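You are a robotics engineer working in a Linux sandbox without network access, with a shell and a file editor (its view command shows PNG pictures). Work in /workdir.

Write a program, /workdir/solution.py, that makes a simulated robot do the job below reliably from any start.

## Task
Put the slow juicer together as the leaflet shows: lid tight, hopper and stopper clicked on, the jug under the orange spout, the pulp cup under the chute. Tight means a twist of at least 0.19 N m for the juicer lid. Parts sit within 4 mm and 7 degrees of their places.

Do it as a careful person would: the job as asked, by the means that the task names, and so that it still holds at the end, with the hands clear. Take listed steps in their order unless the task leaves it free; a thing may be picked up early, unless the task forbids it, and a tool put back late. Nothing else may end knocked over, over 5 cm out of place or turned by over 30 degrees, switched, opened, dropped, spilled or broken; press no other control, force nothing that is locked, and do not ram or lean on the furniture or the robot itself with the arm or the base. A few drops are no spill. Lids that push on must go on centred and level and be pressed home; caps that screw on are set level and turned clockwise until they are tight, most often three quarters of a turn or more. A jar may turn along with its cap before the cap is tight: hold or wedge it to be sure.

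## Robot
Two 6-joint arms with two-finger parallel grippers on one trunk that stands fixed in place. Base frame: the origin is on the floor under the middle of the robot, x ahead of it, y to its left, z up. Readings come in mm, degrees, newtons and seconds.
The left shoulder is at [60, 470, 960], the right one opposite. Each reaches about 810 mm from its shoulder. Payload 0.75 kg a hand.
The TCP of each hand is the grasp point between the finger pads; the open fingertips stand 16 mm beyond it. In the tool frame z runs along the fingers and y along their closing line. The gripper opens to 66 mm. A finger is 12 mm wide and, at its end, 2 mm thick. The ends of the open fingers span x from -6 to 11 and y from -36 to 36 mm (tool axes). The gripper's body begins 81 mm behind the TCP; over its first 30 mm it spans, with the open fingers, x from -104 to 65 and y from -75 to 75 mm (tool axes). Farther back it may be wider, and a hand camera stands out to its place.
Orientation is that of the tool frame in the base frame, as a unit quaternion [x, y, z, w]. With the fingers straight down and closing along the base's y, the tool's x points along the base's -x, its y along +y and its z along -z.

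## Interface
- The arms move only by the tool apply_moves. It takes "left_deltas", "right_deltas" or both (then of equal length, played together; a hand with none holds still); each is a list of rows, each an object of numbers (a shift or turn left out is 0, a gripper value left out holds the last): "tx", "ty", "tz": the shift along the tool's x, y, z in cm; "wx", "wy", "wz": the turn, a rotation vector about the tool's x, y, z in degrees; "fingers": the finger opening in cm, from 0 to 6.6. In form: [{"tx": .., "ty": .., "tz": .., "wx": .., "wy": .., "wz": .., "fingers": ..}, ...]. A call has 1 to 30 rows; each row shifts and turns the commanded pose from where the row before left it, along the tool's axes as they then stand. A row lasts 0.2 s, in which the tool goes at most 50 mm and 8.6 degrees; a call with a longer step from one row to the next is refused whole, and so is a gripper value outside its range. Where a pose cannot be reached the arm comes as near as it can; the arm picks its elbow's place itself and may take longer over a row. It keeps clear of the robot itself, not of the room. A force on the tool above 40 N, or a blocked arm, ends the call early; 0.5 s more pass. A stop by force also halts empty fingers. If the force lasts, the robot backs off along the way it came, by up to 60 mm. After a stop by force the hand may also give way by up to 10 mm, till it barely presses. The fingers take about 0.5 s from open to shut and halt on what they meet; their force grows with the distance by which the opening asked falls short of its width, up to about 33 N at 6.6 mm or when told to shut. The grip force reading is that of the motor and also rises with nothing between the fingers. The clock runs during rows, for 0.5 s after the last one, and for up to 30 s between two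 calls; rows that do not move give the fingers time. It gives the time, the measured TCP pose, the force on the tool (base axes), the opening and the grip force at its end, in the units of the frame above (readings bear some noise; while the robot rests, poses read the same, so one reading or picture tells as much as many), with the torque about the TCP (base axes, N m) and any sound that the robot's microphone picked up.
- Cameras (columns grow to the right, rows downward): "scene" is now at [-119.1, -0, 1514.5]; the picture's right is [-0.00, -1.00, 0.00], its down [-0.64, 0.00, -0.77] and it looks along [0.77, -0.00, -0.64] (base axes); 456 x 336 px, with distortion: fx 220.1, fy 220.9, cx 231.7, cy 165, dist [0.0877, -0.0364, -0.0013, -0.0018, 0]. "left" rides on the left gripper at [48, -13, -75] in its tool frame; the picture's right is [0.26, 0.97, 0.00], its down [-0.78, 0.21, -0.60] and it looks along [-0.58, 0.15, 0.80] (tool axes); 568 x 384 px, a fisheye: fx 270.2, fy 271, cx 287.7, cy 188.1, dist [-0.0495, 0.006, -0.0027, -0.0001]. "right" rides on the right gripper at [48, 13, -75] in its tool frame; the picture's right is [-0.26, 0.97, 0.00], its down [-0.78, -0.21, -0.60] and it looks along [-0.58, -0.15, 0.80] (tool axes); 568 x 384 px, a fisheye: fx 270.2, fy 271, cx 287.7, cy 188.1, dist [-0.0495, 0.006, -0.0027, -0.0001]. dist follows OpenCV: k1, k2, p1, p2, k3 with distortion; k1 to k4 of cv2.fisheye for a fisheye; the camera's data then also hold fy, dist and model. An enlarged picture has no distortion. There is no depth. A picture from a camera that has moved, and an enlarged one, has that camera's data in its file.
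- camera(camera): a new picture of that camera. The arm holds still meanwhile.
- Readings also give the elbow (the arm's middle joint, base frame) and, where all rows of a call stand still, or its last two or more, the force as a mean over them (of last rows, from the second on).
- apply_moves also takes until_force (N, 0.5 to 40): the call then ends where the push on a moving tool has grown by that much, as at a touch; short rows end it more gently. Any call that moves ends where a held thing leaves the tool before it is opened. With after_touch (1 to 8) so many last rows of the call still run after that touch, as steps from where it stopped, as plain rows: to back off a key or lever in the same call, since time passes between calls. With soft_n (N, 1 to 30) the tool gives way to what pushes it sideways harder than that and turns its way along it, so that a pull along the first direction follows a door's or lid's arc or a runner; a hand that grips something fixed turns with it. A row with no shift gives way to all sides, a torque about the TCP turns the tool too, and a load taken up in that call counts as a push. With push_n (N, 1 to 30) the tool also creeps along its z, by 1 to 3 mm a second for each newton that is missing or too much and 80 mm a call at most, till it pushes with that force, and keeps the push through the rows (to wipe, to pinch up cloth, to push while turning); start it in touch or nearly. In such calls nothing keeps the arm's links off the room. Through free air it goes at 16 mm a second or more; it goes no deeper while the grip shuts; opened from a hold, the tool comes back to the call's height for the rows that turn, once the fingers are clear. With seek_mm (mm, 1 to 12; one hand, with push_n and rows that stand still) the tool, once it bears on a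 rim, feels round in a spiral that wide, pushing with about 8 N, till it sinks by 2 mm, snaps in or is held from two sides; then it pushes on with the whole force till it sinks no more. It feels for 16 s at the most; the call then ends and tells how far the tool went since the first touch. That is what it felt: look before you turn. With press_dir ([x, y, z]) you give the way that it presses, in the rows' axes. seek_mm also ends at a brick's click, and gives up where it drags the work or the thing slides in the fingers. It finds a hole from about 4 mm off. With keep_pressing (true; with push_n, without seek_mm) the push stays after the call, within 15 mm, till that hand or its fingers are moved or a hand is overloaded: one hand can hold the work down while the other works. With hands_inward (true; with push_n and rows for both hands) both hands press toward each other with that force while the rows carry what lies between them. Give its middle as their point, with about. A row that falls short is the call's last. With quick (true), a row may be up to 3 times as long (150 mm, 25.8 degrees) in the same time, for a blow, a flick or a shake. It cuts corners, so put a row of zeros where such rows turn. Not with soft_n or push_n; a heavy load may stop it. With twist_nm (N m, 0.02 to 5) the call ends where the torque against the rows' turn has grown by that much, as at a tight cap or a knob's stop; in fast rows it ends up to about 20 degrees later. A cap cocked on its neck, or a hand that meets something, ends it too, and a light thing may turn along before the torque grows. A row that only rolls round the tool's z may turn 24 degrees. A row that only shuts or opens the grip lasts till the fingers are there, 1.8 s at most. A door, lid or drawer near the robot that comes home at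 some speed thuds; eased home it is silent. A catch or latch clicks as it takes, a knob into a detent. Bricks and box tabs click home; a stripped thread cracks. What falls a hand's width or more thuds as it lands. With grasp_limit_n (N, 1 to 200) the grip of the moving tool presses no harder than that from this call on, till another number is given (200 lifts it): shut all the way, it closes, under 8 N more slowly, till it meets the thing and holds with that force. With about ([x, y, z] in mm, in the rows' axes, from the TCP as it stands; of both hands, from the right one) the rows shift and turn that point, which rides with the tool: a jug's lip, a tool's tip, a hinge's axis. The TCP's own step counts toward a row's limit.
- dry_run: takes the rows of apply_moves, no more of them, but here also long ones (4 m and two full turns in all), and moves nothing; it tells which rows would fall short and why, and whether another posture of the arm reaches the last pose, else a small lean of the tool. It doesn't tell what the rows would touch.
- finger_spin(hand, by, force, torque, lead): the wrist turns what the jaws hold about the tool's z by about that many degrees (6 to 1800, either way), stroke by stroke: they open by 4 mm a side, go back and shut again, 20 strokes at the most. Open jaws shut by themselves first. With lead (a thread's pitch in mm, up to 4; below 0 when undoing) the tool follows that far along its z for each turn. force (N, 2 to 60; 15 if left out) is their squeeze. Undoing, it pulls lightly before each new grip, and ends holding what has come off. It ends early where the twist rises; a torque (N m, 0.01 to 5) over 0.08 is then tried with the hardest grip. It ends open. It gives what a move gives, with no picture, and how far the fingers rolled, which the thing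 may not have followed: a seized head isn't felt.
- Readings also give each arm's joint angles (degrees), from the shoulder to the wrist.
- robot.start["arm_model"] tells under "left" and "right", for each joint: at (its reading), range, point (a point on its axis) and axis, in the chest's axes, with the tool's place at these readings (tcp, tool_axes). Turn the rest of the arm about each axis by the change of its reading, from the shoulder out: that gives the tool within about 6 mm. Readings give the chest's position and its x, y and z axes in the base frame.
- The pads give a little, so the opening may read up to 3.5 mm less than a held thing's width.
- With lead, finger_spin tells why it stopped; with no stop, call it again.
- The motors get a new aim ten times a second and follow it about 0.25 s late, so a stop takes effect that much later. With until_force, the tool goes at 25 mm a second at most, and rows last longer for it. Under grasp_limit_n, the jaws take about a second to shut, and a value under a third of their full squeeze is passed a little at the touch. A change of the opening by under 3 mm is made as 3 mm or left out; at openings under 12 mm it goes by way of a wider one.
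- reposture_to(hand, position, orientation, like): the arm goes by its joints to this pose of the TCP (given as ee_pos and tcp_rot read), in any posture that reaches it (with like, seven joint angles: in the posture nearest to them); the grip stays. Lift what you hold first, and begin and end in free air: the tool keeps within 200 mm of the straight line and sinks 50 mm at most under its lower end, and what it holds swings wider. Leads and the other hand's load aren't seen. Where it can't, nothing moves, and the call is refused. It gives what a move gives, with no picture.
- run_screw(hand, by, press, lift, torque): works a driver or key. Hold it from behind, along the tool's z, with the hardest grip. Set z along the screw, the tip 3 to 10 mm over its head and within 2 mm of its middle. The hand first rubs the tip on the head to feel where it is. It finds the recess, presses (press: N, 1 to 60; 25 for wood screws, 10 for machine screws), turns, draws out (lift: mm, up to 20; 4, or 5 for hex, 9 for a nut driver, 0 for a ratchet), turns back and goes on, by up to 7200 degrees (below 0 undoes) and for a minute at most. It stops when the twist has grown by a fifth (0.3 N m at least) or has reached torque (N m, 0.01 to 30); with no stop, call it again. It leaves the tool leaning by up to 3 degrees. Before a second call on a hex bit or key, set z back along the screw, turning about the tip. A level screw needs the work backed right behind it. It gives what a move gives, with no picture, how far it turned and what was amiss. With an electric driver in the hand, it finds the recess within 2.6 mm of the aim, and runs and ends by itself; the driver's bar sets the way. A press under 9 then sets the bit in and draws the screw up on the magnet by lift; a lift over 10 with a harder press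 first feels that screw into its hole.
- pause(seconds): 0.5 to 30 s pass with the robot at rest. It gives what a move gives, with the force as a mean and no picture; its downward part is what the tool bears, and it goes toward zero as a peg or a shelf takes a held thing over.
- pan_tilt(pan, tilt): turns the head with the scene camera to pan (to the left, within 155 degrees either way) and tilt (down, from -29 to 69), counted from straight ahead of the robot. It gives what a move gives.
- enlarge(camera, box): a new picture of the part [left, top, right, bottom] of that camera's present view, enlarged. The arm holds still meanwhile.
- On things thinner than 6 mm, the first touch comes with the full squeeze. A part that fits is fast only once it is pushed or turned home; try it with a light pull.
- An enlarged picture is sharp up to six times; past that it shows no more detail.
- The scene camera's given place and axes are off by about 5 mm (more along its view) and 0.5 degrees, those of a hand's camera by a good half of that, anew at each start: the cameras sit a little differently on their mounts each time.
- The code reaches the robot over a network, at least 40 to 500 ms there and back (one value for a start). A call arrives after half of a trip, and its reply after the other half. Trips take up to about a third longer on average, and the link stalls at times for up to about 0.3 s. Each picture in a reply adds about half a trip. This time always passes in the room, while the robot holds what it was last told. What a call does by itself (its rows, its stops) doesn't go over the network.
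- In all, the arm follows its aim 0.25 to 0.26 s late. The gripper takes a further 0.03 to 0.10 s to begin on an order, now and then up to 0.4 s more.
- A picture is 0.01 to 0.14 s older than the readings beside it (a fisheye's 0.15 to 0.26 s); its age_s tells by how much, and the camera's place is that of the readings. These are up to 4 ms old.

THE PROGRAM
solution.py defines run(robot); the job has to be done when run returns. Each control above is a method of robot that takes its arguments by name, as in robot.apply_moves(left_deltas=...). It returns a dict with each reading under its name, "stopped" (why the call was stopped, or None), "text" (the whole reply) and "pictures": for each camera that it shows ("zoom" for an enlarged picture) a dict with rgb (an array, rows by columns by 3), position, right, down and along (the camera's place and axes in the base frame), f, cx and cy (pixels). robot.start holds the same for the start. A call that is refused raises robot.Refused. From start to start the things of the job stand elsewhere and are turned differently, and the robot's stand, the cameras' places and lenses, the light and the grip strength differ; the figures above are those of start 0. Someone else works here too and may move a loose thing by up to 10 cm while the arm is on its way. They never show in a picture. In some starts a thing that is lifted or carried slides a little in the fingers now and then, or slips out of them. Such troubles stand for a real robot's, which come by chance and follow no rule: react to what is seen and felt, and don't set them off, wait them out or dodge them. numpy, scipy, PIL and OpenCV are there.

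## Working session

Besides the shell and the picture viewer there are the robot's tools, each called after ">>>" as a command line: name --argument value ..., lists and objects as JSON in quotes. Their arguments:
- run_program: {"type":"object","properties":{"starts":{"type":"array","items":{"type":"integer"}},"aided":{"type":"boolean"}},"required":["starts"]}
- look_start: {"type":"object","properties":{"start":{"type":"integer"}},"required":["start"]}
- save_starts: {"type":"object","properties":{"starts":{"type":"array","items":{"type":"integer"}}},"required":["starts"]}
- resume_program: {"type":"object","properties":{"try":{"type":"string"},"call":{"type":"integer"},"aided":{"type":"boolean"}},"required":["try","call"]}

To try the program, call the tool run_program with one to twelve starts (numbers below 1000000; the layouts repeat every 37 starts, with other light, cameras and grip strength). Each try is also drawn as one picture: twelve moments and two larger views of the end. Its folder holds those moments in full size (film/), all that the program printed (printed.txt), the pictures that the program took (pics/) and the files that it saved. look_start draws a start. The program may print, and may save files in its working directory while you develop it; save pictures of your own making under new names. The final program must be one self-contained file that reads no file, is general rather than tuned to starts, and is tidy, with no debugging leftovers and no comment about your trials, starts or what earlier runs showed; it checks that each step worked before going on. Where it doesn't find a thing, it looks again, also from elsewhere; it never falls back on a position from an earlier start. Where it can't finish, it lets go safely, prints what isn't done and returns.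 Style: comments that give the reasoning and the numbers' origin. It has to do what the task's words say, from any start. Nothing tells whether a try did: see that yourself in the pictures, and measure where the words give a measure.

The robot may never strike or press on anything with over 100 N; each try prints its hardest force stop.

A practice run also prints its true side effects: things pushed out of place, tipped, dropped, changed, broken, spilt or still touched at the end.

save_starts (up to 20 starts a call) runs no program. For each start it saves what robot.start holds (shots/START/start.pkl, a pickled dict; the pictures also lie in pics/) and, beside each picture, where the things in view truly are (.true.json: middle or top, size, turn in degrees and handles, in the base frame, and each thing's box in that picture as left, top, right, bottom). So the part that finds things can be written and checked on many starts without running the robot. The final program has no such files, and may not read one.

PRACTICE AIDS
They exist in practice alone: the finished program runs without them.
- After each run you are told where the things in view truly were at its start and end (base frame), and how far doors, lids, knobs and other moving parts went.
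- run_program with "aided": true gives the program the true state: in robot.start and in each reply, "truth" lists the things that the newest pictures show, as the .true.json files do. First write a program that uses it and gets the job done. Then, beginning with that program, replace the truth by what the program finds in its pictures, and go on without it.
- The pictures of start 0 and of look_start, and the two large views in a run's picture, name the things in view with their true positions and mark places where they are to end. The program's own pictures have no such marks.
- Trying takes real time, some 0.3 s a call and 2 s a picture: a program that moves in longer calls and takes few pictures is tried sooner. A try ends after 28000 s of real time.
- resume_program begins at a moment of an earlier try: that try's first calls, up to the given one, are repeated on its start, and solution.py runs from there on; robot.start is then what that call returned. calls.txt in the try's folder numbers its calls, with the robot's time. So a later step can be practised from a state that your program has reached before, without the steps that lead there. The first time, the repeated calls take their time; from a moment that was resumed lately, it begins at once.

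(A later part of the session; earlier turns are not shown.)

```bash
cd /workdir; ls; wc -l src/*.py; cat trace_job.py; df -h . | tail -1
```

```text
__pycache__
ba.py
ba2.py
dbg.py
dev.py
ed.py
exp.py
fake.py
ff.sh
fitarm.py
fitfinger.py
harness.py
lg.sh
lint.py
lst.py
models0.py
mont.py
off.py
override.py
ovl.py
pics
runs
see.py
sends.py
shots
show.py
solution.py
src
start0
tmp
trace_job.py
   419 src/a_geo.py
   106 src/b_parts.py
   330 src/c_arm.py
   198 src/d_eyes.py
   166 src/d_find.py
   208 src/e_plan.py
   228 src/f_moves.py
   341 src/g_job.py
     8 src/z_log.py
  2004 total
"""Practice only: logs the steps of a job to log.txt and saves checkpoints."""
import functools, traceback
from harness import *
from src.g_job import *
import src.z_log as Z, src.g_job as G, src.f_moves as F, src.d_find as DF, src.e_plan as EP
def short(a):
    if isinstance(a,G.Arm): return a.side
    if isinstance(a,np.ndarray): return str((a[:3,3] if a.shape==(4,4) else a).round(0)) if a.size<17 else '..'
    if callable(a): return ''
    if isinstance(a,list): return '['+','.join(map(short,a))+']'
    if isinstance(a,float): return f'{a:.1f}'
    return str(a)
def hook(cls,name,after=None,quiet=False):
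    f=getattr(cls,name)
    @functools.wraps(f)
    def g(self,*a,**k):
        if not quiet: LOG(name,*map(short,a),k or '')
        Z.STATE['depth']+=1
        try: out=f(self,*a,**k)
        except Exception as e:
            if not getattr(e,'told',0): e.told=1; LOG('!!',repr(e))
            raise
        finally: Z.STATE['depth']-=1
        if after: after(self,out,*a)
        return out
    setattr(cls,name,g)
def off(J,n):
    p=PARTS[n]
    if not (J.things[n].known and J.things[p.base].known): return '?'
    o=inv(J.seat(n))@J.things[n].pose
    s=f'off {o[:3,3].round(1)} lean {lean(o):.1f} yaw {yaw(o):.0f} sup {J.things[n].support:.2f}/{J.things[p.base].support:.2f}'
    T=J.robot.truth
    if n in T and 'motor' in T:
        t=T[n]; s+=f' | true c-motor {(np.array(t["centre"])-T["motor"]["centre"]).round(1)[:2]} foot {t["foot_top_z"][0]} tilt {t["tilt"]}'
    return s
def trace(J,pics=True,keep_=True):
    Z.STATE.update(file='log.txt',n=lambda:J.robot.n)
    os.environ['KEEP']='1' if keep_ else '0'
    if pics: spy(J)
    def surveyed(J,out):
        for n,b in J.things.items(): LOG('  ',(err(J,n) or f'{n} {b.pose[:3,3].round()} lean {lean(b.pose):.0f} sup {b.support:.2f}') if b.known else n+' MISSING')
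    def looked(J,out,arm,*a):
        cur=getattr(J,'cur',None)
        if getattr(J,'cur2',None): cur=J.cur2
        if arm.held: cur=arm.held.name
        if cur and J.things[cur].known: LOG('  look',cur,off(J,cur) if norm((J.things[cur].pose-J.seat(cur))[:2,3])<20 else err(J,cur) or f'sup {J.things[cur].support:.2f}')
        else: LOG('  look',cur)
    hook(G.Job,'survey',surveyed); hook(G.Job,'look',looked,True)
    for n in 'shift steady_bowl insert verify click tighten recover pick enter let_go set_down put_away'.split(): hook(G.Job,n)
    hook(G.Job,'take_hold',lambda J,o,arm,*a:LOG('  held',state(arm)),True)
    hook(G.Job,'lower',lambda J,o,arm,*a:LOG('  lowered to',round(o,1),'of',a[2],'F',arm.force),True)
    hook(G.Job,'check',lambda J,o,*a:o and LOG('  GONE',[(b.name,round(float(b.support),2)) for b,_ in o]),True)
    hook(EP.Planner,'best',lambda P,o,*a:Z.STATE['depth']==0 and LOG('  plan',a[1],o and f'{o.arm.side} cost {o.cost:.1f} turn {o.turn} pad {apply(o.grasp,PAD).round()} lean {180-lean(o.grasp):.0f}'),True)
    hook(DF.Search,'find',lambda S,o,n:len(S.views)==2 and LOG('  refind',n,o),True)
    shift=G.Job.shift
    def shift2(J,name,*a):
        J.cur2=name
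        try: shift(J,name,*a)
        finally: J.cur2=None
    G.Job.shift=shift2
    fit=G.Job.fit
    def fit2(J,name):
        J.cur=name; J.tries[name]-=1; save(J,f'{J.robot.n:04d}_{name}'); J.tries[name]+=1
        LOG('== FIT',name,'t',J.robot.last.get('t'),'cpu',round(time.process_time()),time.strftime('%H:%M:%S')); 
        if name==getattr(G,'STOP',None): raise SystemExit
        fit(J,name)
    G.Job.fit=fit2
def main(robot,resume=None,stop=None,exp=None,troubles=4,**k):
    G.STOP=stop
    J=load(robot,resume) if resume else G.Job(Tap(robot))
    trace(J,**k)
    said=[]
    def say(t):
        LOG('PRINT',t); said.append(t)
        if len(said)<=troubles or not t.startswith(('Trying','While')): print(t[:110])
        if len(said)==troubles and t.startswith(('Trying','While')): raise SystemExit
    G.print=F.print=say
    try:
        if exp:
            if not resume: J.begin(); J.survey()
            exp(J)
        else: J.work() if resume else J.assemble()
    except SystemExit: pass
    except Exception:
        LOG(traceback.format_exc()); print(traceback.format_exc()[-300:])
    LOG('END t',J.robot.last.get('t'),'cpu',round(time.process_time()),time.strftime('%H:%M:%S'))
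/dev/vda        252G   13G   69G  16% /
```

```bash
cd /workdir; cat src/g_job.py
```

```text
from src.f_moves import *
# ----------------------------------------------------------------------------
# The job
# ----------------------------------------------------------------------------

# How the two parts that click are pressed: the opening of the fingers, the point of the tool that bears, and the pitch.
# The shut tips bear on the stopper's cap. The open fingers wedge in the hopper's rim, so that it is pressed evenly.
PRESSES = {"stopper": (0, np.array([3.6, 0, 16]), 20), "hopper": (66, np.array([11, 0, -4.0]), 35)}
TRIES = 5  # for each step


def nearest(arms, M):
    return min(arms, key=lambda arm: norm(arm.shoulder - M[:3, 3]))


class Job(Hands):
    def __init__(self, robot):
        super().__init__(robot)
        self.fast = set()  # the parts that have clicked or are tight
        self.tries = dict.fromkeys(PARTS, 0)

    def seat(self, name):
        """Where a part belongs; while its base is not yet in place, where it will belong."""
        part = PARTS[name]
        base = self.things[part.base].pose if part.base == "motor" or self.sits(part.base, 8, 8) else self.seat(part.base)
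        return base @ pose(p=part.seat)

    def sits(self, name, above=0.0, within=2.5):
        """Whether the part is at its place, or up to so many mm above it. The job allows 4 mm and 7 degrees."""
        part, body = PARTS[name], self.things[name]
        if not (body.known and self.things["motor"].known):
            return False
        off = inv(self.seat(name)) @ body.pose
        turned = abs(wrap(yaw(off), part.period)) if part.period and name != "cage" else 0
        return norm(off[:3, 3] - np.clip(off[2, 3], 0, above) * UP) < within and max(lean(off), turned) < 1.8 * within

    def placed(self, name):
        return self.sits(name, PARTS[name].proud, min(2.4 + 0.4 * self.tries[name], 3.6))

    def done(self, name):
        return self.placed(name) and (name in self.fast or not PARTS[name].proud)

    def idle(self, arm):
        return self.arms[arm is self.arms[0]]

    def arms_for(self, name):
        """The arms that may put a part in its place. The stopper needs the left one to hold the bowl."""
        return self.arms[1:] if name == "stopper" else self.arms

    def way_to_seat(self, name, start=None, bound=60):
        """The best way to bring a part to its place from where it is, or from another pose."""
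        if not self.things[name].known:
            raise Trouble(f"the {name} is not where it was")
        start = self.things[name].pose if start is None else start
        wish = (lambda holds: trespass(holds, -1, 70)) if name == "stopper" else None  # room for the left hand
        return self.planner.best(self.arms_for(name), name, start, self.seat(name), True, wish, bound=bound)

    def spots(self, name, arms):
        return self.planner.spots(name, arms, [(SHAPES[other], self.seat(other)) for other in ("cup", "jug")])

    def shift(self, name, bound=70):
        """Moves a part to a free spot from where it can be taken to its place. Tells whether one costs less than `bound`."""
        body, best = self.things[name], None
        if not body.known:
            raise Trouble(f"the {name} is not where it was")
        pair = nearest(self.arms, body.pose), nearest(self.arms_for(name), self.seat(name))
        for spot in self.spots(name, pair)[:50]:
            for turn in (0, 45, -45, 90, -90, 180) if PARTS[name].period else (0,):
                goal = spot @ spin(turn + yaw(body.pose))
                second = self.way_to_seat(name, goal, bound)
                rest = second.cost if second else 40  # if the seat is still out of reach, a further move may help
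                first = rest < bound and self.planner.best(self.arms, name, body.pose, goal, False, bound=bound - rest)
                if first:
                    best, bound = (first, goal), first.cost + rest - 0.5
            if bound < 4:
                break
        if best:
            way, goal = best
            self.pick(way.arm, name, way.grasp)
            self.set_down(way.arm, goal @ spin(way.turn))
            self.rest(way.arm)
        return best is not None

    def neighbours(self, name, M, within):
        """The loose parts that are so near this one when it is at M, the nearest first."""
        P = apply(M, SHAPES[name].skin(8))
        gaps = {other: body.shape.dist(apply(inv(body.pose), P)).min() for other, body in self.things.items()
                if other in PARTS and other != name and body.known and body.parent is None and not self.placed(other)}
        return [other for other in sorted(gaps, key=gaps.get) if gaps[other] < within]

    def steady_bowl(self):
        """The bowl only stands on the motor and tips when its spout is pressed, so the left hand holds its far rim."""
        def wish(holds):
            return np.where(apply(holds, PAD[None])[..., 0, 1] > 35, trespass(holds, 1, 0), np.inf)

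        arm, bowl = self.arms[0], self.things["bowl"]
        way = self.planner.transfer(arm, "bowl", bowl.pose, bowl.pose, False, wish)
        if way is None:
            raise Trouble("the bowl cannot be held")
        self.take_hold(arm, "bowl", way.grasp)
        bowl.shake(six(0.7, 0.7))

    def over_seat(self, body, turn, mm):
        """The tool's pose that has a held part so many mm above its place."""
        return self.seat(body.name) @ pose(p=mm * UP) @ spin(turn) @ inv(body.relative)

    def insert(self, arm, name, turn):
        """Lowers the part that the hand holds above its place into it, and lets it go."""
        part, body = PARTS[name], self.things[name]

        def at(mm):
            return self.over_seat(body, turn + twist, mm)

        def foot():
            return body.relative[:3, 3]

        body.shake(six(1, 2), PAD)
        self.look(arm, body.pose[:3, 3], aside=True)
        # The auger stays on top of its six-sided shaft, 19 mm high, until its socket is turned to fit; from then
        # on it slides home by itself. Any other part that catches on an edge is twisted to and fro.
        end = part.drop + part.proud
        sweep = [*range(5, 31, 5), 20, 10, *range(0, -31, -5)]
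        twists, enough = (sweep, 16) if name == "auger" else ((3, -3, 0), end + 3)
        for attempt in range(5):
            if body.support < FAINT or not self.things[part.base].known or self.neighbours(name, self.seat(name), 8):
                raise Trouble(f"the {name} or its place is not as it was")
            twist = 0
            self.enter(arm, at, foot, part.lead)
            if part.lead:
                height = self.lower(arm, at, foot(), end)
                for twist in twists if enough < height < 30 else ():
                    height = self.lower(arm, at, foot(), end, 4)
                    if height <= enough:
                        break
                arm.relax()
            body.shake(six(1, 2), PAD)
            self.look(arm, body.pose[:3, 3], aside=True)
            if self.sits(name, enough - 1, 3.5 if part.lead else 1.6 + 0.4 * attempt):
                break
        else:
            raise Trouble(f"the {name} does not go in")
        self.let_go(arm, part.width, UP)
        self.verify(arm, name)

    def verify(self, arm, name):
        """Looks whether a part that was let go is at its place; if so, it is reckoned as one with what carries it."""
        part, body, base = PARTS[name], self.things[name], self.things[PARTS[name].base]
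        if not (body.known and base.known):
            raise Trouble(f"the {name} or its place is not as it was")
        rest = pose(p=part.seat + (name not in self.fast) * part.proud * UP)
        body.ride(base if part.lead else None)
        fall = body.local[2, 3] - rest[2, 3] if part.lead else 0
        if part.lead:
            body.local = shifted(body.local, -fall * UP)
            body.shake([1, 1, 2, 2, 2, 1])
            base.shake([1.5, 1.5, 0.1, 0.1, 0.1, 1.5] if part.base == "jug" else [0.4, 0.4, 0.1, 0.1, 0.1, 0.7])
        views = self.look(arm, apply(body.pose, body.shape.middle), aside=True)
        if body.known and (fall > 5 or body.support < 0.5):  # it may have stuck on its way down
            self.eyes.refit(views, body, [1.5, 1.5, 3 + abs(fall) / 2, 4, 4, 4])
        if not self.placed(name) or body.support < FAINT:
            if body.known:
                body.ride(None)
            raise Trouble(f"the {name} does not sit right")
        if part.lead:
            body.settle(rest @ spin(yaw(body.relative)), [0.6, 0.6, 0.5, 0.4, 0.4, 20])

    def click(self, arm, name):
        """Presses a part that sits loosely, ever harder, until it is heard to snap home. That takes about 20 N."""
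        body, (opening, point, pitch) = self.things[name], PRESSES[name]

        def at(mm):
            top = apply(body.pose, body.shape.box[1] * UP) + mm * UP
            heading = np.degrees(np.arctan2(*(top - arm.shoulder)[1::-1]))
            return pose(p=top) @ spin(heading) @ hinge(1, 180 - pitch) @ pose(p=-point)

        while pitch < 60 and not arm.reading_for(at(35), 5)[1]:
            pitch += 5
        arm.grip(opening)
        self.travel(arm, at(35))
        self.look(arm, body.pose[:3, 3], aside=True)
        self.enter(arm, at, lambda: point, 1)
        for force in (3, 8, 13, 18, 23, 28, 33):
            H = at(max(-arm.miss(at(0), point)[2], -3))
            cut = arm.snapped or arm.run([arm.pressing(H, point, -force * UP)], 5, touching=True)
            if cut or arm.snapped or norm(arm.miss(at(0), point)[:3]) > 7:
                break
        if arm.snapped:
            self.fast.add(name)
        self.draw_back(arm, UP)
        self.verify(arm, name)
        if name not in self.fast:
            raise Trouble(f"the {name} did not click")

    def tighten(self):
        """Turns the lid clockwise, stroke by stroke, until it has twice stopped the hand."""
        lid = self.things["lid"]
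        self.rest(*self.arms)
        (_, hold, swing), arm = min(((self.planner.stroke(arm), arm) for arm in self.arms), key=lambda o: o[0][0])
        if hold is None:
            raise Trouble("the lid cannot be turned")
        heading, stops, turned, squeeze = yaw(lid.pose), 0, 0, 14

        def at(angle, mm=0.0):
            return pose(p=lid.pose[:3, 3] + mm * UP) @ spin(heading - angle) @ hold

        self.travel(arm, at(0, 40))
        self.look(arm, lid.pose[:3, 3], aside=True)
        self.move(arm, arm.line(at(0)), 12)
        while stops < 2 and turned < 480:
            self.look(arm, lid.pose[:3, 3], aside=True)
            self.move(arm, [arm.steer(at(0), PAD, 0.8)], 8)
            arm.grip(0, 6, grasp_limit_n=squeeze)
            seated = self.sits("lid", within=1.2)
            cut = arm.run(arm.line(*[at(a, -a / 45) for a in np.arange(15, swing + 1, 15)], step=22), 25,
                          touching=True, twist_nm=0.24)
            angle = wrap(heading - yaw(arm.pose @ inv(hold)))
            turned += angle
            squeeze += 5 * (seated and not cut)
            LOG('   turn',round(turned),cut and cut[:60],arm.miss(at(angle),PAD),arm.reply[arm.side+'_torque'])
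            arm.relax()
            arm.grip(66, 3, grasp_limit_n=200)
            lid.local = shifted(lid.relative, -min(angle / 45, max(lid.relative[2, 3] - PARTS["lid"].seat[2], 0)) * UP)
            self.belief.x[lid.slot] = 0
            lid.shake([0.5, 0.5, 1.5, 0.3, 0.3, 0])
            self.things["bowl"].shake([0.4, 0.4, 0.1, 0.2, 0.2, 1.5])
            self.move(arm, arm.line(*[at(a) for a in np.linspace(angle, 0, 7)[1:]], step=25), 30)
            stops += bool(cut) and self.sits("lid")
        self.draw_back(arm, UP)
        if stops:
            self.fast.add("lid")
        self.verify(arm, "lid")
        if not stops:
            raise Trouble("the lid does not get tight")

    def fit(self, name):
        """Does what is still to do of one step of the leaflet."""
        (left, right), loose = self.arms, not self.placed(name)
        left.snapped = right.snapped = False
        if loose:
            self.fast.discard(name)
            for other in self.neighbours(name, self.seat(name), 8):
                if not self.shift(other):
                    raise Trouble(f"there is no way to move the {other}")
            way = self.way_to_seat(name)
            for _ in range(3):
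                if way and (way.cost < 14 or not self.shift(name, way.cost - 4)):
                    break
                if not (way or self.shift(name) or any(map(self.shift, self.neighbours(name, self.things[name].pose, 70)))):
                    break
                way = self.way_to_seat(name)
            if way is None:
                raise Trouble(f"there is no way to bring the {name} to its place")
            self.pick(way.arm, name, way.grasp)
            self.travel(way.arm, self.over_seat(way.arm.held, way.turn, PARTS[name].lead + 28))
        if name == "stopper":
            self.steady_bowl()
        if loose:
            self.insert(way.arm, name, way.turn)
        if name == "stopper":
            self.click(right, name)
            left.relax()
            self.let_go(left, PARTS["bowl"].width, UP)
            self.things["bowl"].shake([0.5, 0.5, 0.7, 0.7, 0.7, 1])
        elif name == "hopper":
            arm = nearest(self.arms, self.seat(name))
            self.rest(self.idle(arm))
            self.click(arm, name)
        elif name == "lid":
            self.tighten()

    def put_away(self, arm):
        """Sets down what the hand holds: at a free spot, or else where it came from."""
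        body = arm.held
        points, obstacles = hand_points(PARTS[body.name].width + 12), self.planner.obstacles(arm)
        for spot in self.spots(body.name, [arm])[:40]:
            goals = spot @ spin(TURNS)
            (q, fine), above = (arm.reading_for(shifted(goals, mm * UP) @ inv(body.relative), 3) for mm in (0, 40))
            cost = np.where(fine & above[1] & (self.planner.clearance(arm, q, points, obstacles) > 4), strain(q), np.inf)
            if cost.min() < 8:
                return self.set_down(arm, goals[cost.argmin()])
        self.set_down(arm, arm.taken_from)

    def recover(self):
        """Empties both hands without dropping anything, and draws them back."""
        for arm in sorted(self.arms, key=lambda arm: not arm.held):
            try:
                if arm.held:
                    self.lift_clear(arm)
                    self.put_away(arm)
                elif np.abs(arm.q - self.home(arm)).max() > 3:
                    arm.relax()
                    self.let_go(arm, arm.opening, UP)
                self.rest(arm)
            except (Trouble, self.robot.Refused) as trouble:
                print(f"While clearing the hands: {trouble}.")

    def next_step(self):
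        """The first step that is not done. One that has had all its tries is passed only if its part is in place."""
        for name, part in PARTS.items():
            if not self.done(name) and not (self.tries[name] >= TRIES and self.sits(name, part.proud, 4)):
                return name
        return None

    def begin(self):
        for arm in self.arms:  # they start high above everything
            self.move(arm, [self.home(arm)], 40)
        self.eyes.aim_head(55)

    def assemble(self):
        self.begin()
        self.work()

    def work(self):
        checked, troubles = False, 0
        while troubles < 16:
            try:
                if any(arm.held for arm in self.arms):
                    raise Trouble("a hand is not empty")
                if self.missing() or not (self.next_step() or checked):
                    self.survey()
                    checked = True
                name = self.next_step()
                if name is None or self.tries[name] >= TRIES:
                    break
                self.tries[name] += 1
                if not (self.things[name].known and self.things[PARTS[name].base].known):
                    raise Trouble(f"the {name} is not to be found")
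                checked = False
                self.fit(name)
                self.rest(*self.arms)
            except (Trouble, self.robot.Refused) as trouble:
                print(f"Trying again: {trouble}.")
                troubles += 1
                self.recover()
        self.recover()
        undone = [name for name in PARTS if not self.done(name)]
        print("Not done: " + ", ".join(undone) + "." if undone else "The juicer is put together.")


def run(robot):
    Job(robot).assemble()
```

```bash
cd /workdir; cat src/a_geo.py src/b_parts.py
```

```text
import functools
import itertools
from dataclasses import dataclass

import cv2
import numpy as np
from scipy.spatial import ConvexHull
from scipy.spatial.transform import Rotation
from src.z_log import LOG, LOG2

# ----------------------------------------------------------------------------
# Poses: 4 x 4 matrices, mm and degrees
# ----------------------------------------------------------------------------

UP = np.array([0.0, 0.0, 1.0])


def pose(R=np.eye(3), p=(0, 0, 0)):
    M = np.eye(4)
    M[:3, :3], M[:3, 3] = R, p
    return M


def inv(M):
    return pose(M[:3, :3].T, -M[:3, :3].T @ M[:3, 3])


def hinge(axis, angle):
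    """Turns about x, y or z (0, 1, 2), for one angle or an array of them."""
    a = np.radians(angle)
    M = np.zeros(np.shape(a) + (4, 4)) + np.eye(4)
    i, j = (axis + 1) % 3, (axis + 2) % 3
    M[..., i, i], M[..., i, j], M[..., j, i], M[..., j, j] = np.cos(a), -np.sin(a), np.sin(a), np.cos(a)
    return M


def rot(v):
    """Rotation matrix of a rotation vector."""
    return cv2.Rodrigues(np.radians(v))[0]


def rotvec(R):
    return Rotation.from_matrix(R).as_rotvec(degrees=True)


def spin(angle):
    return hinge(2, angle)


def apply(M, P):
    """Points P carried by the pose M; a stack of poses gives a stack of point sets."""
    shift = M[:3, 3] if M.ndim == 2 else M[..., None, :3, 3]
    return np.asarray(P, float) @ np.swapaxes(M[..., :3, :3], -1, -2) + shift


def shifted(M, d):
    return pose(p=d) @ M


def nudged(M, twist):
    """M shifted by twist[:3] and turned about its own origin by twist[3:] (base axes)."""
    return pose(rot(twist[3:]) @ M[:3, :3], M[:3, 3] + twist[:3])


def carry(p):
    """Turns a twist about the point p into the same motion as a twist about the origin."""
    return np.block([[np.eye(3), np.radians(np.cross(np.eye(3), p))], [np.zeros((3, 3)), np.eye(3)]])


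def gap(A, B):
    """The twist that takes A to B."""
    return np.r_[B[:3, 3] - A[:3, 3], rotvec(B[:3, :3] @ A[:3, :3].T)]


def norm(v):
    return np.sqrt(np.sum(np.square(v), axis=-1))


def unit(v):
    return v / np.maximum(norm(v), 1e-9)[..., None]


def lean(M):
    """Angle between a part's axis and the vertical."""
    return np.degrees(np.arccos(np.clip(M[2, 2], -1, 1)))


def yaw(M):
    return np.degrees(np.arctan2(M[1, 0] - M[0, 1], M[0, 0] + M[1, 1]))


def wrap(angle, period=360):
    return (angle + period / 2) % period - period / 2


# ----------------------------------------------------------------------------
# Solids. Each tells the distance of points from it (for clearance and for what
# hides what) and the edges that an eye sees of it: points, the direction
# across the edge, and whether the edge is an outline or a crease.
# ----------------------------------------------------------------------------

def spaced(a, b, step):
    n = max(1, int(round(np.linalg.norm(b - a) / step)))
    return a + (b - a) * ((np.arange(n) + 0.5) / n)[:, None]


class Lathe:
    """A turned solid. The (r, z) profile runs counter-clockwise; a third value marks a crease that shows."""

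    CELL, PAD = 0.5, 12

    def __init__(self, profile, at=(0, 0, 0), clear=False):
        self.rz = np.array([p[:2] for p in profile], float)
        self.creased = np.array([len(p) > 2 for p in profile])
        self.at, self.clear = np.array(at, float), clear
        d = np.roll(self.rz, -1, 0) - self.rz
        self.normal = unit(d[:, ::-1] * [1, -1])
        before = np.roll(d, 1, 0)
        self.convex = before[:, 0] * d[:, 1] - before[:, 1] * d[:, 0] > 0
        self.low, self.high = np.array([0, self.rz[:, 1].min() - self.PAD]), self.rz.max(0) + self.PAD
        grid = np.stack(np.meshgrid(*[np.arange(a, b + 1, self.CELL) for a, b in zip(self.low, self.high)],
                                    indexing="ij"), -1)
        far, inside = np.full(grid.shape[:2], 1e9), np.zeros(grid.shape[:2], bool)
        for a, e in zip(self.rz, d):
            q = grid - a
            if a[0] > 0 or e[0] != 0:
                far = np.minimum(far, norm(q - np.clip(q @ e / (e @ e), 0, 1)[..., None] * e))
            if e[1] != 0:
                t = (q[..., 1] + 1e-6) / e[1]
                inside ^= (t >= 0) & (t < 1) & (q[..., 0] < t * e[0])
        self.table = np.where(inside, -far, far)
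        r = self.rz[:, 0].max()
        self.box = self.at + np.array([[-r, -r, self.rz[:, 1].min()], [r, r, self.rz[:, 1].max()]])

    def dist(self, P):
        P = P - self.at
        r, z = np.hypot(P[..., 0], P[..., 1]), P[..., 2]
        rc, zc = np.minimum(r, self.high[0]), np.clip(z, self.low[1], self.high[1])
        i, j = (rc / self.CELL + 0.5).astype(int), ((zc - self.low[1]) / self.CELL + 0.5).astype(int)
        return self.table[i, j] + np.hypot(r - rc, z - zc)

    def skin(self, step):
        rings = [ring(r, z, step)[0] for a, b in zip(self.rz, np.roll(self.rz, -1, 0))
                 for r, z in np.vstack([a, spaced(a, b, step)[1:]]) if r > 0]
        return np.vstack(rings) + self.at

    def edges(self, eye, step):
        eye, out = eye - self.at, []
        for i, (r, z) in enumerate(self.rz):
            na, nb = self.normal[i - 1], self.normal[i]
            if r > 0 and (self.convex[i] or self.creased[i]):
                X, radial = ring(r, z, step)
                view = eye - X
                flat = np.sum(view * radial, 1)
                fa, fb = na[0] * flat + na[1] * view[:, 2] > 0, nb[0] * flat + nb[1] * view[:, 2] > 0
                outline = (fa != fb) & self.convex[i]
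                keep = outline | (self.creased[i] & (fa & fb | self.clear))
                N = unit(np.cross(np.cross(UP, radial), view))
                N *= np.sign(np.sum(N * ((na + nb)[0] * radial + (na + nb)[1] * UP), 1))[:, None]
                out.append((X[keep], N[keep], outline[keep]))
            if nb[0] > 0.05:
                cos = (nb[0] * r - nb[1] * (eye[2] - z)) / (nb[0] * np.hypot(*eye[:2]) + 1e-9)
                if abs(cos) < 1:
                    rz = spaced(self.rz[i], self.rz[(i + 1) % len(self.rz)], step)
                    for a in np.arctan2(eye[1], eye[0]) + np.arccos(cos) * np.array([-1, 1]):
                        axes = np.array([[np.cos(a), np.sin(a), 0], UP])
                        out.append((rz @ axes, np.tile(nb @ axes, (len(rz), 1)), np.ones(len(rz), bool)))
        X, N, outline = map(np.concatenate, zip(*out))
        return X + self.at, N, outline


def ring(r, z, step):
    a = np.linspace(0, 2 * np.pi, max(8, int(2 * np.pi * r / step)), endpoint=False)
    radial = np.c_[np.cos(a), np.sin(a), 0 * a]
    return radial * r + z * UP, radial


class Hull:
    """A convex solid round some corners, grown by a rounding radius."""

    clear = False

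    def __init__(self, corners, radius=0.0, creases=False):
        self.corners, self.radius, self.creases = np.array(corners, float), radius, creases
        hull = ConvexHull(self.corners)
        self.planes = np.unique(hull.equations.round(6), axis=0)
        self.lines = [(self.corners[np.intersect1d(hull.simplices[f], hull.simplices[g])],
                       hull.equations[f, :3], hull.equations[g, :3])
                      for f in range(len(hull.simplices)) for g in hull.neighbors[f]
                      if f < g and hull.equations[f, :3] @ hull.equations[g, :3] < 0.9999]
        self.box = np.array([self.corners.min(0) - radius, self.corners.max(0) + radius])

    def dist(self, P):
        return (P @ self.planes[:, :3].T + self.planes[:, 3]).max(-1) - self.radius

    def skin(self, step):
        points = [np.vstack([ends, spaced(*ends, step)]) + self.radius * unit(na + nb) for ends, na, nb in self.lines]
        grid = np.array(list(itertools.product(*[spaced(a[None], b[None], step)[:, 0] for a, b in self.box.T])))
        depth = grid @ self.planes[:, :3].T + self.planes[:, 3] - self.radius
        onto_faces = grid - depth.max(1)[:, None] * self.planes[depth.argmax(1), :3]
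        return np.vstack(points + [onto_faces[(np.abs(depth.max(1)) < step * 0.6) & (self.dist(onto_faces) < 0.1)]])

    def edges(self, eye, step):
        out = []
        for (a, b), na, nb in self.lines:
            facing = int(na @ (eye - a) > 0) + int(nb @ (eye - a) > 0)
            if facing == 1 or (facing == 2 and self.creases):
                X = spaced(a, b, step)
                N = unit(np.cross(b - a, eye - a))
                N = N * np.sign(N @ (na + nb))
                out.append((X + self.radius * (N if facing == 1 else unit(na + nb)), np.tile(N, (len(X), 1)),
                            np.full(len(X), facing == 1)))
        return tuple(map(np.concatenate, zip(*out))) if out else (np.zeros((0, 3)), np.zeros((0, 3)), np.zeros(0, bool))


def block(xs, ys, zs, radius=0.0, creases=False):
    return Hull(list(itertools.product(*[(a + radius, b - radius) for a, b in (xs, ys, zs)])), radius, creases)


class Wire:
    """A round rod along a path."""

    clear = False

    def __init__(self, path, radius):
        self.path, self.radius = np.array(path, float), radius
        self.box = np.array([self.path.min(0) - radius, self.path.max(0) + radius])

    def dist(self, P):
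        d = 1e9
        for a, b in zip(self.path, self.path[1:]):
            q, e = P - a, b - a
            d = np.minimum(d, norm(q - np.clip(q @ e / (e @ e), 0, 1)[..., None] * e))
        return d - self.radius

    def skin(self, step):
        middle = np.vstack([spaced(a, b, step) for a, b in zip(self.path, self.path[1:])])
        return np.vstack([middle + self.radius * d for d in np.vstack([np.eye(3), -np.eye(3)])])

    def edges(self, eye, step):
        out = []
        for a, b in zip(self.path, self.path[1:]):
            X = spaced(a, b, step)
            N = np.tile(unit(np.cross(b - a, eye - a)), (len(X), 1))
            out += [(X + s * self.radius * N, s * N, np.ones(len(X), bool)) for s in (-1, 1)]
        return tuple(map(np.concatenate, zip(*out)))


class Shape:
    """A rigid thing made of solids."""

    def __init__(self, *solids):
        self.solids, self.skins = solids, {}
        boxes = np.vstack([s.box for s in solids])
        self.box = np.array([boxes.min(0), boxes.max(0)])
        self.middle, self.reach = self.box.mean(0), norm(self.box[1] - self.box[0]) / 2

    def dist(self, P):
        return np.min([s.dist(P) for s in self.solids], 0)

    def skin(self, step):
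        """Points on the surface, about one to each cube of this size."""
        if step not in self.skins:
            P = np.vstack([s.skin(step) for s in self.solids])
            P = P[np.argsort(-norm(P - self.middle))]
            self.skins[step] = P[np.unique(np.round(P / step), axis=0, return_index=True)[1]]
        return self.skins[step]

    def edges(self, eye, step):
        found = [s.edges(eye, step) for s in self.solids]
        which = np.concatenate([np.full(len(f[0]), k) for k, f in enumerate(found)])
        return (*map(np.concatenate, zip(*found)), which)

    def hides(self, P, eye, grow=-0.4, which=None):
        """Which points lie behind this shape (grown by so many mm), seen from the eye.

        For the shape's own edges, `which` names the solid of each: a convex one cannot hide its own.
        """
        hidden = np.zeros(len(P), bool)
        ray = eye - P
        length = norm(ray)
        ray = ray / length[:, None] + 1e-12
        for index, solid in enumerate(self.solids):
            if solid.clear:
                continue
            t = (solid.box[:, None] + max(grow, 0) * np.array([-1, 1])[:, None, None] - P) / ray
            t0, t1 = np.maximum(t.min(0).max(1), 0), np.minimum(t.max(0).min(1), length)
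            k = np.nonzero((t0 < t1) & ~hidden & ((which != index) | isinstance(solid, Lathe)))[0]
            if len(k) == 0:
                continue
            if isinstance(solid, Hull):
                rate = ray[k] @ solid.planes[:, :3].T
                cut = (solid.radius + grow - solid.planes[:, 3] - P[k] @ solid.planes[:, :3].T) / rate
                hidden[k] = (np.maximum(np.where(rate < 0, cut, 0).max(1), t0[k])
                             < np.minimum(np.where(rate > 0, cut, 1e9).min(1), t1[k]))
                continue
            t = t0[k]
            while len(k):  # step along the rays by the free distance, 1.5 mm at least
                d = solid.dist(P[k] + t[:, None] * ray[k]) - grow
                hidden[k[d < 0]] = True
                t = t + np.maximum(d, 1.5)
                go_on = (d >= 0) & (t < t1[k])
                k, t = k[go_on], t[go_on]
        return hidden


# ----------------------------------------------------------------------------
# Pictures
# ----------------------------------------------------------------------------

class View:
    """A picture with its lens and its camera's pose."""

    def __init__(self, picture):
        self.lens = picture
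        axes = np.array([picture["right"], picture["down"], picture["along"]]).T
        self.pose = pose(Rotation.from_matrix(axes).as_matrix(), picture["position"])
        rgb = cv2.GaussianBlur(np.asarray(picture["rgb"], np.float32), (0, 0), 0.8)
        self.size = np.array(rgb.shape[1::-1])
        # Logarithms make an edge equally strong in any light; the offset keeps the grain of dark pixels small.
        r, g, b = np.log(rgb + 25).transpose(2, 0, 1)
        self.tones = np.dstack([(r + g + b) / 3, 1.5 * (b - r), 2.5 * (g - (r + b) / 2)])
        corner = norm(np.maximum([picture["cx"], picture["cy"]], self.size - [picture["cx"], picture["cy"]]))
        self.half_angle = 1.15 if picture.get("model") == "fisheye" else np.arctan(corner / picture["f"])
        self.camera, self.on_camera, self.maps = None, None, {}

    def mount(self, camera, given):
        """Ties the view to a camera's body; `given` is where the robot reckoned that camera to be."""
        self.camera, self.on_camera = camera, inv(given) @ self.pose
        return self

    def follow(self):
        """Takes the pose that is now believed of the camera."""
        self.pose = self.camera.pose @ self.on_camera

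    def project(self, P):
        x, y, z = np.moveaxis(apply(inv(self.pose), P), -1, 0)
        lens = self.lens
        if lens.get("model") == "fisheye":
            r = np.hypot(x, y)
            angle = np.arctan2(r, z)
            scale = angle * np.polyval([*lens["dist"][::-1], 1], angle ** 2) / np.maximum(r, 1e-9)
            x, y = x * scale, y * scale
        else:
            z = np.maximum(z, 1e-3)
            x, y = x / z, y / z
            if "dist" in lens:
                k1, k2, p1, p2, k3 = lens["dist"]
                r2 = np.minimum(x * x + y * y, 2.5)
                scale = np.polyval([k3, k2, k1, 1], r2)
                x, y = (x * scale + 2 * p1 * x * y + p2 * (r2 + 2 * x * x),
                        y * scale + 2 * p2 * x * y + p1 * (r2 + 2 * y * y))
        return np.stack([lens["f"] * x + lens["cx"], lens.get("fy", lens["f"]) * y + lens["cy"]], -1)

    def shows(self, uv, margin=3):
        inside = np.all((uv > margin) & (uv < self.size - 1 - margin), -1)
        if self.lens.get("model") == "fisheye":  # the lens's round image ends about 280 px from its middle
            inside &= norm(uv - [self.lens["cx"], self.lens["cy"]]) < 272 - margin
        return inside

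    def sample(self, uv, image=None):
        flat = uv.reshape(-1, uv.shape[-2], 2).astype(np.float32)
        out = cv2.remap(self.tones if image is None else image, flat, None, cv2.INTER_LINEAR,
                        borderMode=cv2.BORDER_REPLICATE)
        return out.reshape(*uv.shape[:-1], -1)

    def across(self, X, N):
        """Pixels of edge points, the unit direction across the edge, and pixels per mm along it."""
        uv = self.project(X)
        g = (self.project(X + 0.2 * N) - uv) / 0.2
        return uv, unit(g), norm(g)

    def strength(self, uv, d, reach):
        """How strong an edge lies at each half pixel within reach across the given ones."""
        s = np.arange(-reach - 1, reach + 1.25, 0.5)
        line = uv[:, None] + s[:, None] * d[:, None]
        side = 1.5 * (d[:, ::-1] * [1, -1])[:, None]
        a, b, c = self.sample(line - side), self.sample(line), self.sample(line + side)
        mean = (a + b + c) / 3
        slope = (mean[:, 2:] - mean[:, :-2])
        # What changes along the edge is texture or an edge that crosses this one.
        return s[1:-1], np.maximum(norm(slope) - 0.6 * norm(c - a)[:, 1:-1] / 3, 0), slope

    def match(self, X, N, reach):
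        """For each edge point of a model: how many mm along N the picture has that edge, and how surely."""
        uv, d, scale = self.across(X, N)
        s, power, _ = self.strength(uv, d, reach)
        peak = (power[:, 1:-1] >= power[:, :-2]) & (power[:, 1:-1] > power[:, 2:])
        merit = np.where(peak, power[:, 1:-1] / (power[:, 1:-1] + 0.08), 0) * np.exp(-(s[1:-1] / reach) ** 2)
        row, k = np.arange(len(X)), merit.argmax(1) + 1
        a, b, c = power[row, k - 1], power[row, k], power[row, k + 1]
        px = s[k] + 0.25 * (a - c) / np.minimum(a - 2 * b + c, -1e-6)
        sure = np.where(merit.max(1) > 0, b ** 2 / (b ** 2 + 0.035 ** 2), 0)
        return np.clip(px, -reach, reach) / scale, scale, sure

    def edge_maps(self, slack):
        """Per direction (8 over half a turn): how near each pixel is to an edge, less the clutter around it."""
        if slack not in self.maps:
            gx, gy = (cv2.Sobel(self.tones, cv2.CV_32F, *o, scale=1 / 8) for o in ((1, 0), (0, 1)))
            xx, xy, yy = (gx * gx).sum(2), (gx * gy).sum(2), (gy * gy).sum(2)
            maps = []
            for a in np.arange(8) * np.pi / 8:
                c, s = np.float32(np.cos(a)), np.float32(np.sin(a))
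                on = np.maximum(c * c * xx + 2 * c * s * xy + s * s * yy, 0)
                power = np.maximum(np.sqrt(on) - 2 * np.sqrt(np.maximum(xx + yy - on, 0)), 0) ** 2
                power = cv2.dilate(power / (power + 0.04 ** 2), np.ones((2 * (slack // 2) + 1,) * 2))
                maps.append(cv2.GaussianBlur(power, (0, 0), 0.6 * slack) - 0.7 * cv2.blur(power, (8 * slack + 9,) * 2))
            self.maps[slack] = np.array(maps)
        return self.maps[slack]

    def agreement(self, maps, uv, d):
        """Mean of edge maps at pixels uv (..., n, 2), whose edges face the directions d (n, 2)."""
        bins = np.round(np.arctan2(d[..., 1], d[..., 0]) * 8 / np.pi).astype(int) % 8
        u, v = (np.clip(uv[..., k] + 0.5, 0, self.size[k] - 1).astype(int) for k in (0, 1))
        return maps[bins, v, u].mean(-1)

    def likeness(self, tone):
        """How near each pixel is to this colour, from 0 to 1. The scales are about twice the scatter between lights."""
        return np.exp(-0.5 * np.sum(np.square((self.tones - np.float32(tone)) / np.float32([0.4, 0.35, 0.3])), -1))
from src.a_geo import *
# ----------------------------------------------------------------------------
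# The things. Each has its origin under the middle of its foot, z up its axis and
# x, y as the robot's when it is turned as the leaflet shows. The sizes were
# measured by fitting these outlines to close-up pictures (good to about 0.3 mm).
# ----------------------------------------------------------------------------

C = "crease"
TABLE = 745  # the height of the table's top


def post(azimuth, half_width):
    return Hull(apply(spin(azimuth), block((51.2, 54.2), (-half_width, half_width), (7.5, 50)).corners))


SHAPES = {
    "board": Shape(block((-170, 170), (-400, 400), (0, 12), 1.5, creases=True)),
    "motor": Shape(Lathe([(0, 0), (64, 0), (67.8, 4), (68.1, 14, C), (62, 117, C), (61.8, 123), (61, 124.2), (0, 124.2)]),
                   block((-14.7, 14.7), (-14.7, 14.7), (122, 134.4), 2.5),
                   Lathe([(0, 130), (6, 130), (6, 157.3), (2.8, 162, C), (0, 162)])),
    "cup": Shape(Lathe([(0, 0), (31, 0), (32.9, 1.3), (35.9, 100, C), (33.9, 100, C), (30.8, 3), (0, 3)])),
    "jug": Shape(Lathe([(0, 0), (36.7, 0, C), (40.1, 92, C), (37.9, 92, C), (34.5, 3), (0, 3)], clear=True),
                 Wire([(-41, 0, 76.4), (-57.3, 0, 76), (-62, 0, 73.5), (-65.3, 0, 67.2), (-64.7, 0, 34.3),
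                       (-62.2, 0, 27.2), (-56.7, 0, 22.8), (-39, 0, 21)], 5)),
    "sieve": Shape(Lathe([(0, 0), (15, 0), (26.5, 8.8), (34, 20.5), (42.3, 20.5), (42.3, 29.7, C), (32.4, 29.9, C),
                          (32.4, 20.5, C), (25.5, 9.5), (14.5, 1.5), (0, 1.5)])),
    "bowl": Shape(Lathe([(16, 0), (59.6, 0, C), (60.1, 78, C), (56.4, 78, C), (56.6, 6), (16, 6)], clear=True),
                  Lathe([(59.8, 60), (61.1, 60), (61.1, 63.2), (59.8, 63.2)]),
                  block((-15.4, 15.4), (59.6, 103.5), (0.4, 23.2), 2.5),
                  block((-7.7, 7.7), (-95.8, -59.5), (0.2, 15.4), 2),
                  Lathe([(6.8, 0), (11.1, 0), (11.2, 21.5, C), (6.8, 21.8, C)], at=(0, -105, 0))),
    "stopper": Shape(Lathe([(0, 0), (4.5, 0), (6.3, 2), (6.3, 11.5), (12, 11.5), (12, 25.8), (10.6, 28, C), (0, 28)])),
    "cage": Shape(Lathe([(50.4, 50), (54.8, 50.3), (54.8, 61.8, C), (50.3, 62, C)]),
                  Lathe([(50.4, 0), (54.5, 0), (54.6, 7.5, C), (50.3, 7.9, C)]),
                  post(-45, 4), post(135, 4), post(45, 3.5), post(-135, 3.5)),
    "strainer": Shape(Lathe([(33.1, 0), (35.8, 0), (36.7, 7.3), (47, 57), (48, 63.3), (54.5, 63.3), (54.5, 68),
                             (45.8, 68, C), (44.4, 55.5), (34.5, 7.3)])),
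    "auger": Shape(Lathe([(0, 0), (29.5, 0), (31.4, 20), (26.3, 39.7), (19.3, 51.2), (8.3, 60), (8.4, 72.6),
                          (7, 75, C), (0, 75)])),
    "lid": Shape(Lathe([(61.5, 0), (64.1, 0), (64.3, 14.4), (62.5, 16.6, C), (27.5, 16.6), (24.3, 18.5, C), (24.2, 74, C),
                        (20.5, 74, C), (20.5, 13), (61.5, 13)])),
    "hopper": Shape(Lathe([(25, 0), (29.2, 0), (29.3, 13.1), (33.2, 15), (47.1, 37.8), (47.2, 50, C), (43.9, 50, C),
                           (44, 39), (30.5, 16.9, C), (21.3, 16.9, C), (21.3, 14), (25, 14)])),
    "pusher": Shape(Lathe([(0, 0), (17.5, 0), (19.6, 2), (19.4, 52), (26.7, 52), (26.9, 56.3, C), (12.6, 59.8, C),
                           (12, 92), (14.9, 94.8), (12.9, 101, C), (0, 101)])),
}


# Mean colours in the terms of View.tones (lightness, blueness, greenness), less that of the board.
# The plainest come first: they are looked for in this order, and what is found explains its edges away.
COLOURS = {"motor": (-0.4, 0.5, -0.15), "lid": (-0.6, 0.75, -0.15), "cup": (-0.9, 0.6, -0.15), "sieve": (-0.6, 0.7, -0.2),
           "strainer": (-0.8, 0.35, -0.15), "pusher": (-0.95, 0.3, -0.2), "hopper": (0, 0.4, -0.15),
           "auger": (-0.75, -0.45, -0.1), "cage": (0.05, 0.35, -0.15), "bowl": (-0.25, 0.25, -0.15),
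           "jug": (-0.25, 0.2, -0.15), "stopper": (-0.45, 0.35, 1.1)}
ORANGE = (-0.6, -1.3, 0)  # the last solid of the jug, the bowl and the cage, which shows how they are turned


def finger_shape(side):
    """One finger in the tool frame, with y counted from the middle of its tip's inner face."""
    def slices(*rows):
        return Hull([(x, side * y, z) for z, xs, ys in rows for x in xs for y in ys])

    return Shape(slices((16, (-1.2, 8.4), (0.1, 1.6)), (-38, (-20, 19.2), (5.1, 25.2))),
                 slices((-34, (-19, 19), (4.7, 24)), (-47, (-24, 27), (5, 27)), (-58, (-24, 27), (5, 27)),
                        (-60, (-17, 18), (3, 27)), (-82, (-17, 18), (3, 27))))


FINGERS = {side: finger_shape(side) for side in (1, -1)}
# The rail, the wrist, the housing on the tool's -x side and the hand camera on its +x side.
HAND = Shape(block((-26, 26), (-76, 76), (-113, -81)), block((-32, 32), (-32, 32), (-225, -100)),
             block((-104, -26), (-26, 26), (-142, -81)), block((26, 66), (-28, 28), (-102, -72)))

# The leaflet stands behind the board; this is the room kept free for it, in the board's frame.
LEAFLET = Shape(Hull([(x, y, z) for x, z in ((195, 0), (420, 0), (270, 290), (330, 290)) for y in (-240, 260)]))


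@dataclass
class Part:
    """How a part is held and where it belongs."""

    base: str        # the thing that it goes onto or beside
    seat: tuple      # where its foot belongs, in the frame of that thing
    lead: float      # how far it goes down from the first rim that it must pass
    radius: float    # it is pinched by its wall at this radius (0: it is taken round its middle) ...
    height: float    # ... and height,
    width: float     # where it is this thick
    taper: float = 0.0   # and leans outward by so many degrees
    period: float = 0.0  # after how many degrees it looks the same again (0: it is round)
    drop: float = 0.0    # how far it is let fall where the fingers cannot follow it
    proud: float = 0.0   # how far above its seat it stays until it is screwed or pressed home


# In the leaflet's order. The places of the cup and the jug are scaled from its view from above.
PARTS = {
    "cup": Part("motor", (0, 110, 0), 0, 34.6, 88, 2, taper=1.8),
    "jug": Part("motor", (0, -114, 0), 0, 38.7, 80, 2.2, taper=2.1, period=360),
    "sieve": Part("jug", (0, 0, 71.5), 21, 37.4, 28.5, 10, drop=3),
    "bowl": Part("motor", (0, 0, 125), 38, 58.3, 69, 3.7, period=360),
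    "stopper": Part("bowl", (0, -105, 10.3), 11.5, 0, 21, 24, proud=1),
    "cage": Part("bowl", (0, 0, 8), 70, 52.6, 58, 4.5, period=180, drop=21),
    "strainer": Part("bowl", (0, 0, 8), 70, 50.2, 66, 8.7, drop=12),
    "auger": Part("bowl", (0, 0, 10.2), 68, 0, 68, 16.7),
    "lid": Part("bowl", (0, 0, 64), 14, 0, 50, 48.5, proud=7),
    "hopper": Part("lid", (0, 0, 60), 14, 45.6, 44, 3.3, proud=1),
    "pusher": Part("hopper", (0, 0, -35), 52, 0, 92, 26.5),
}
```

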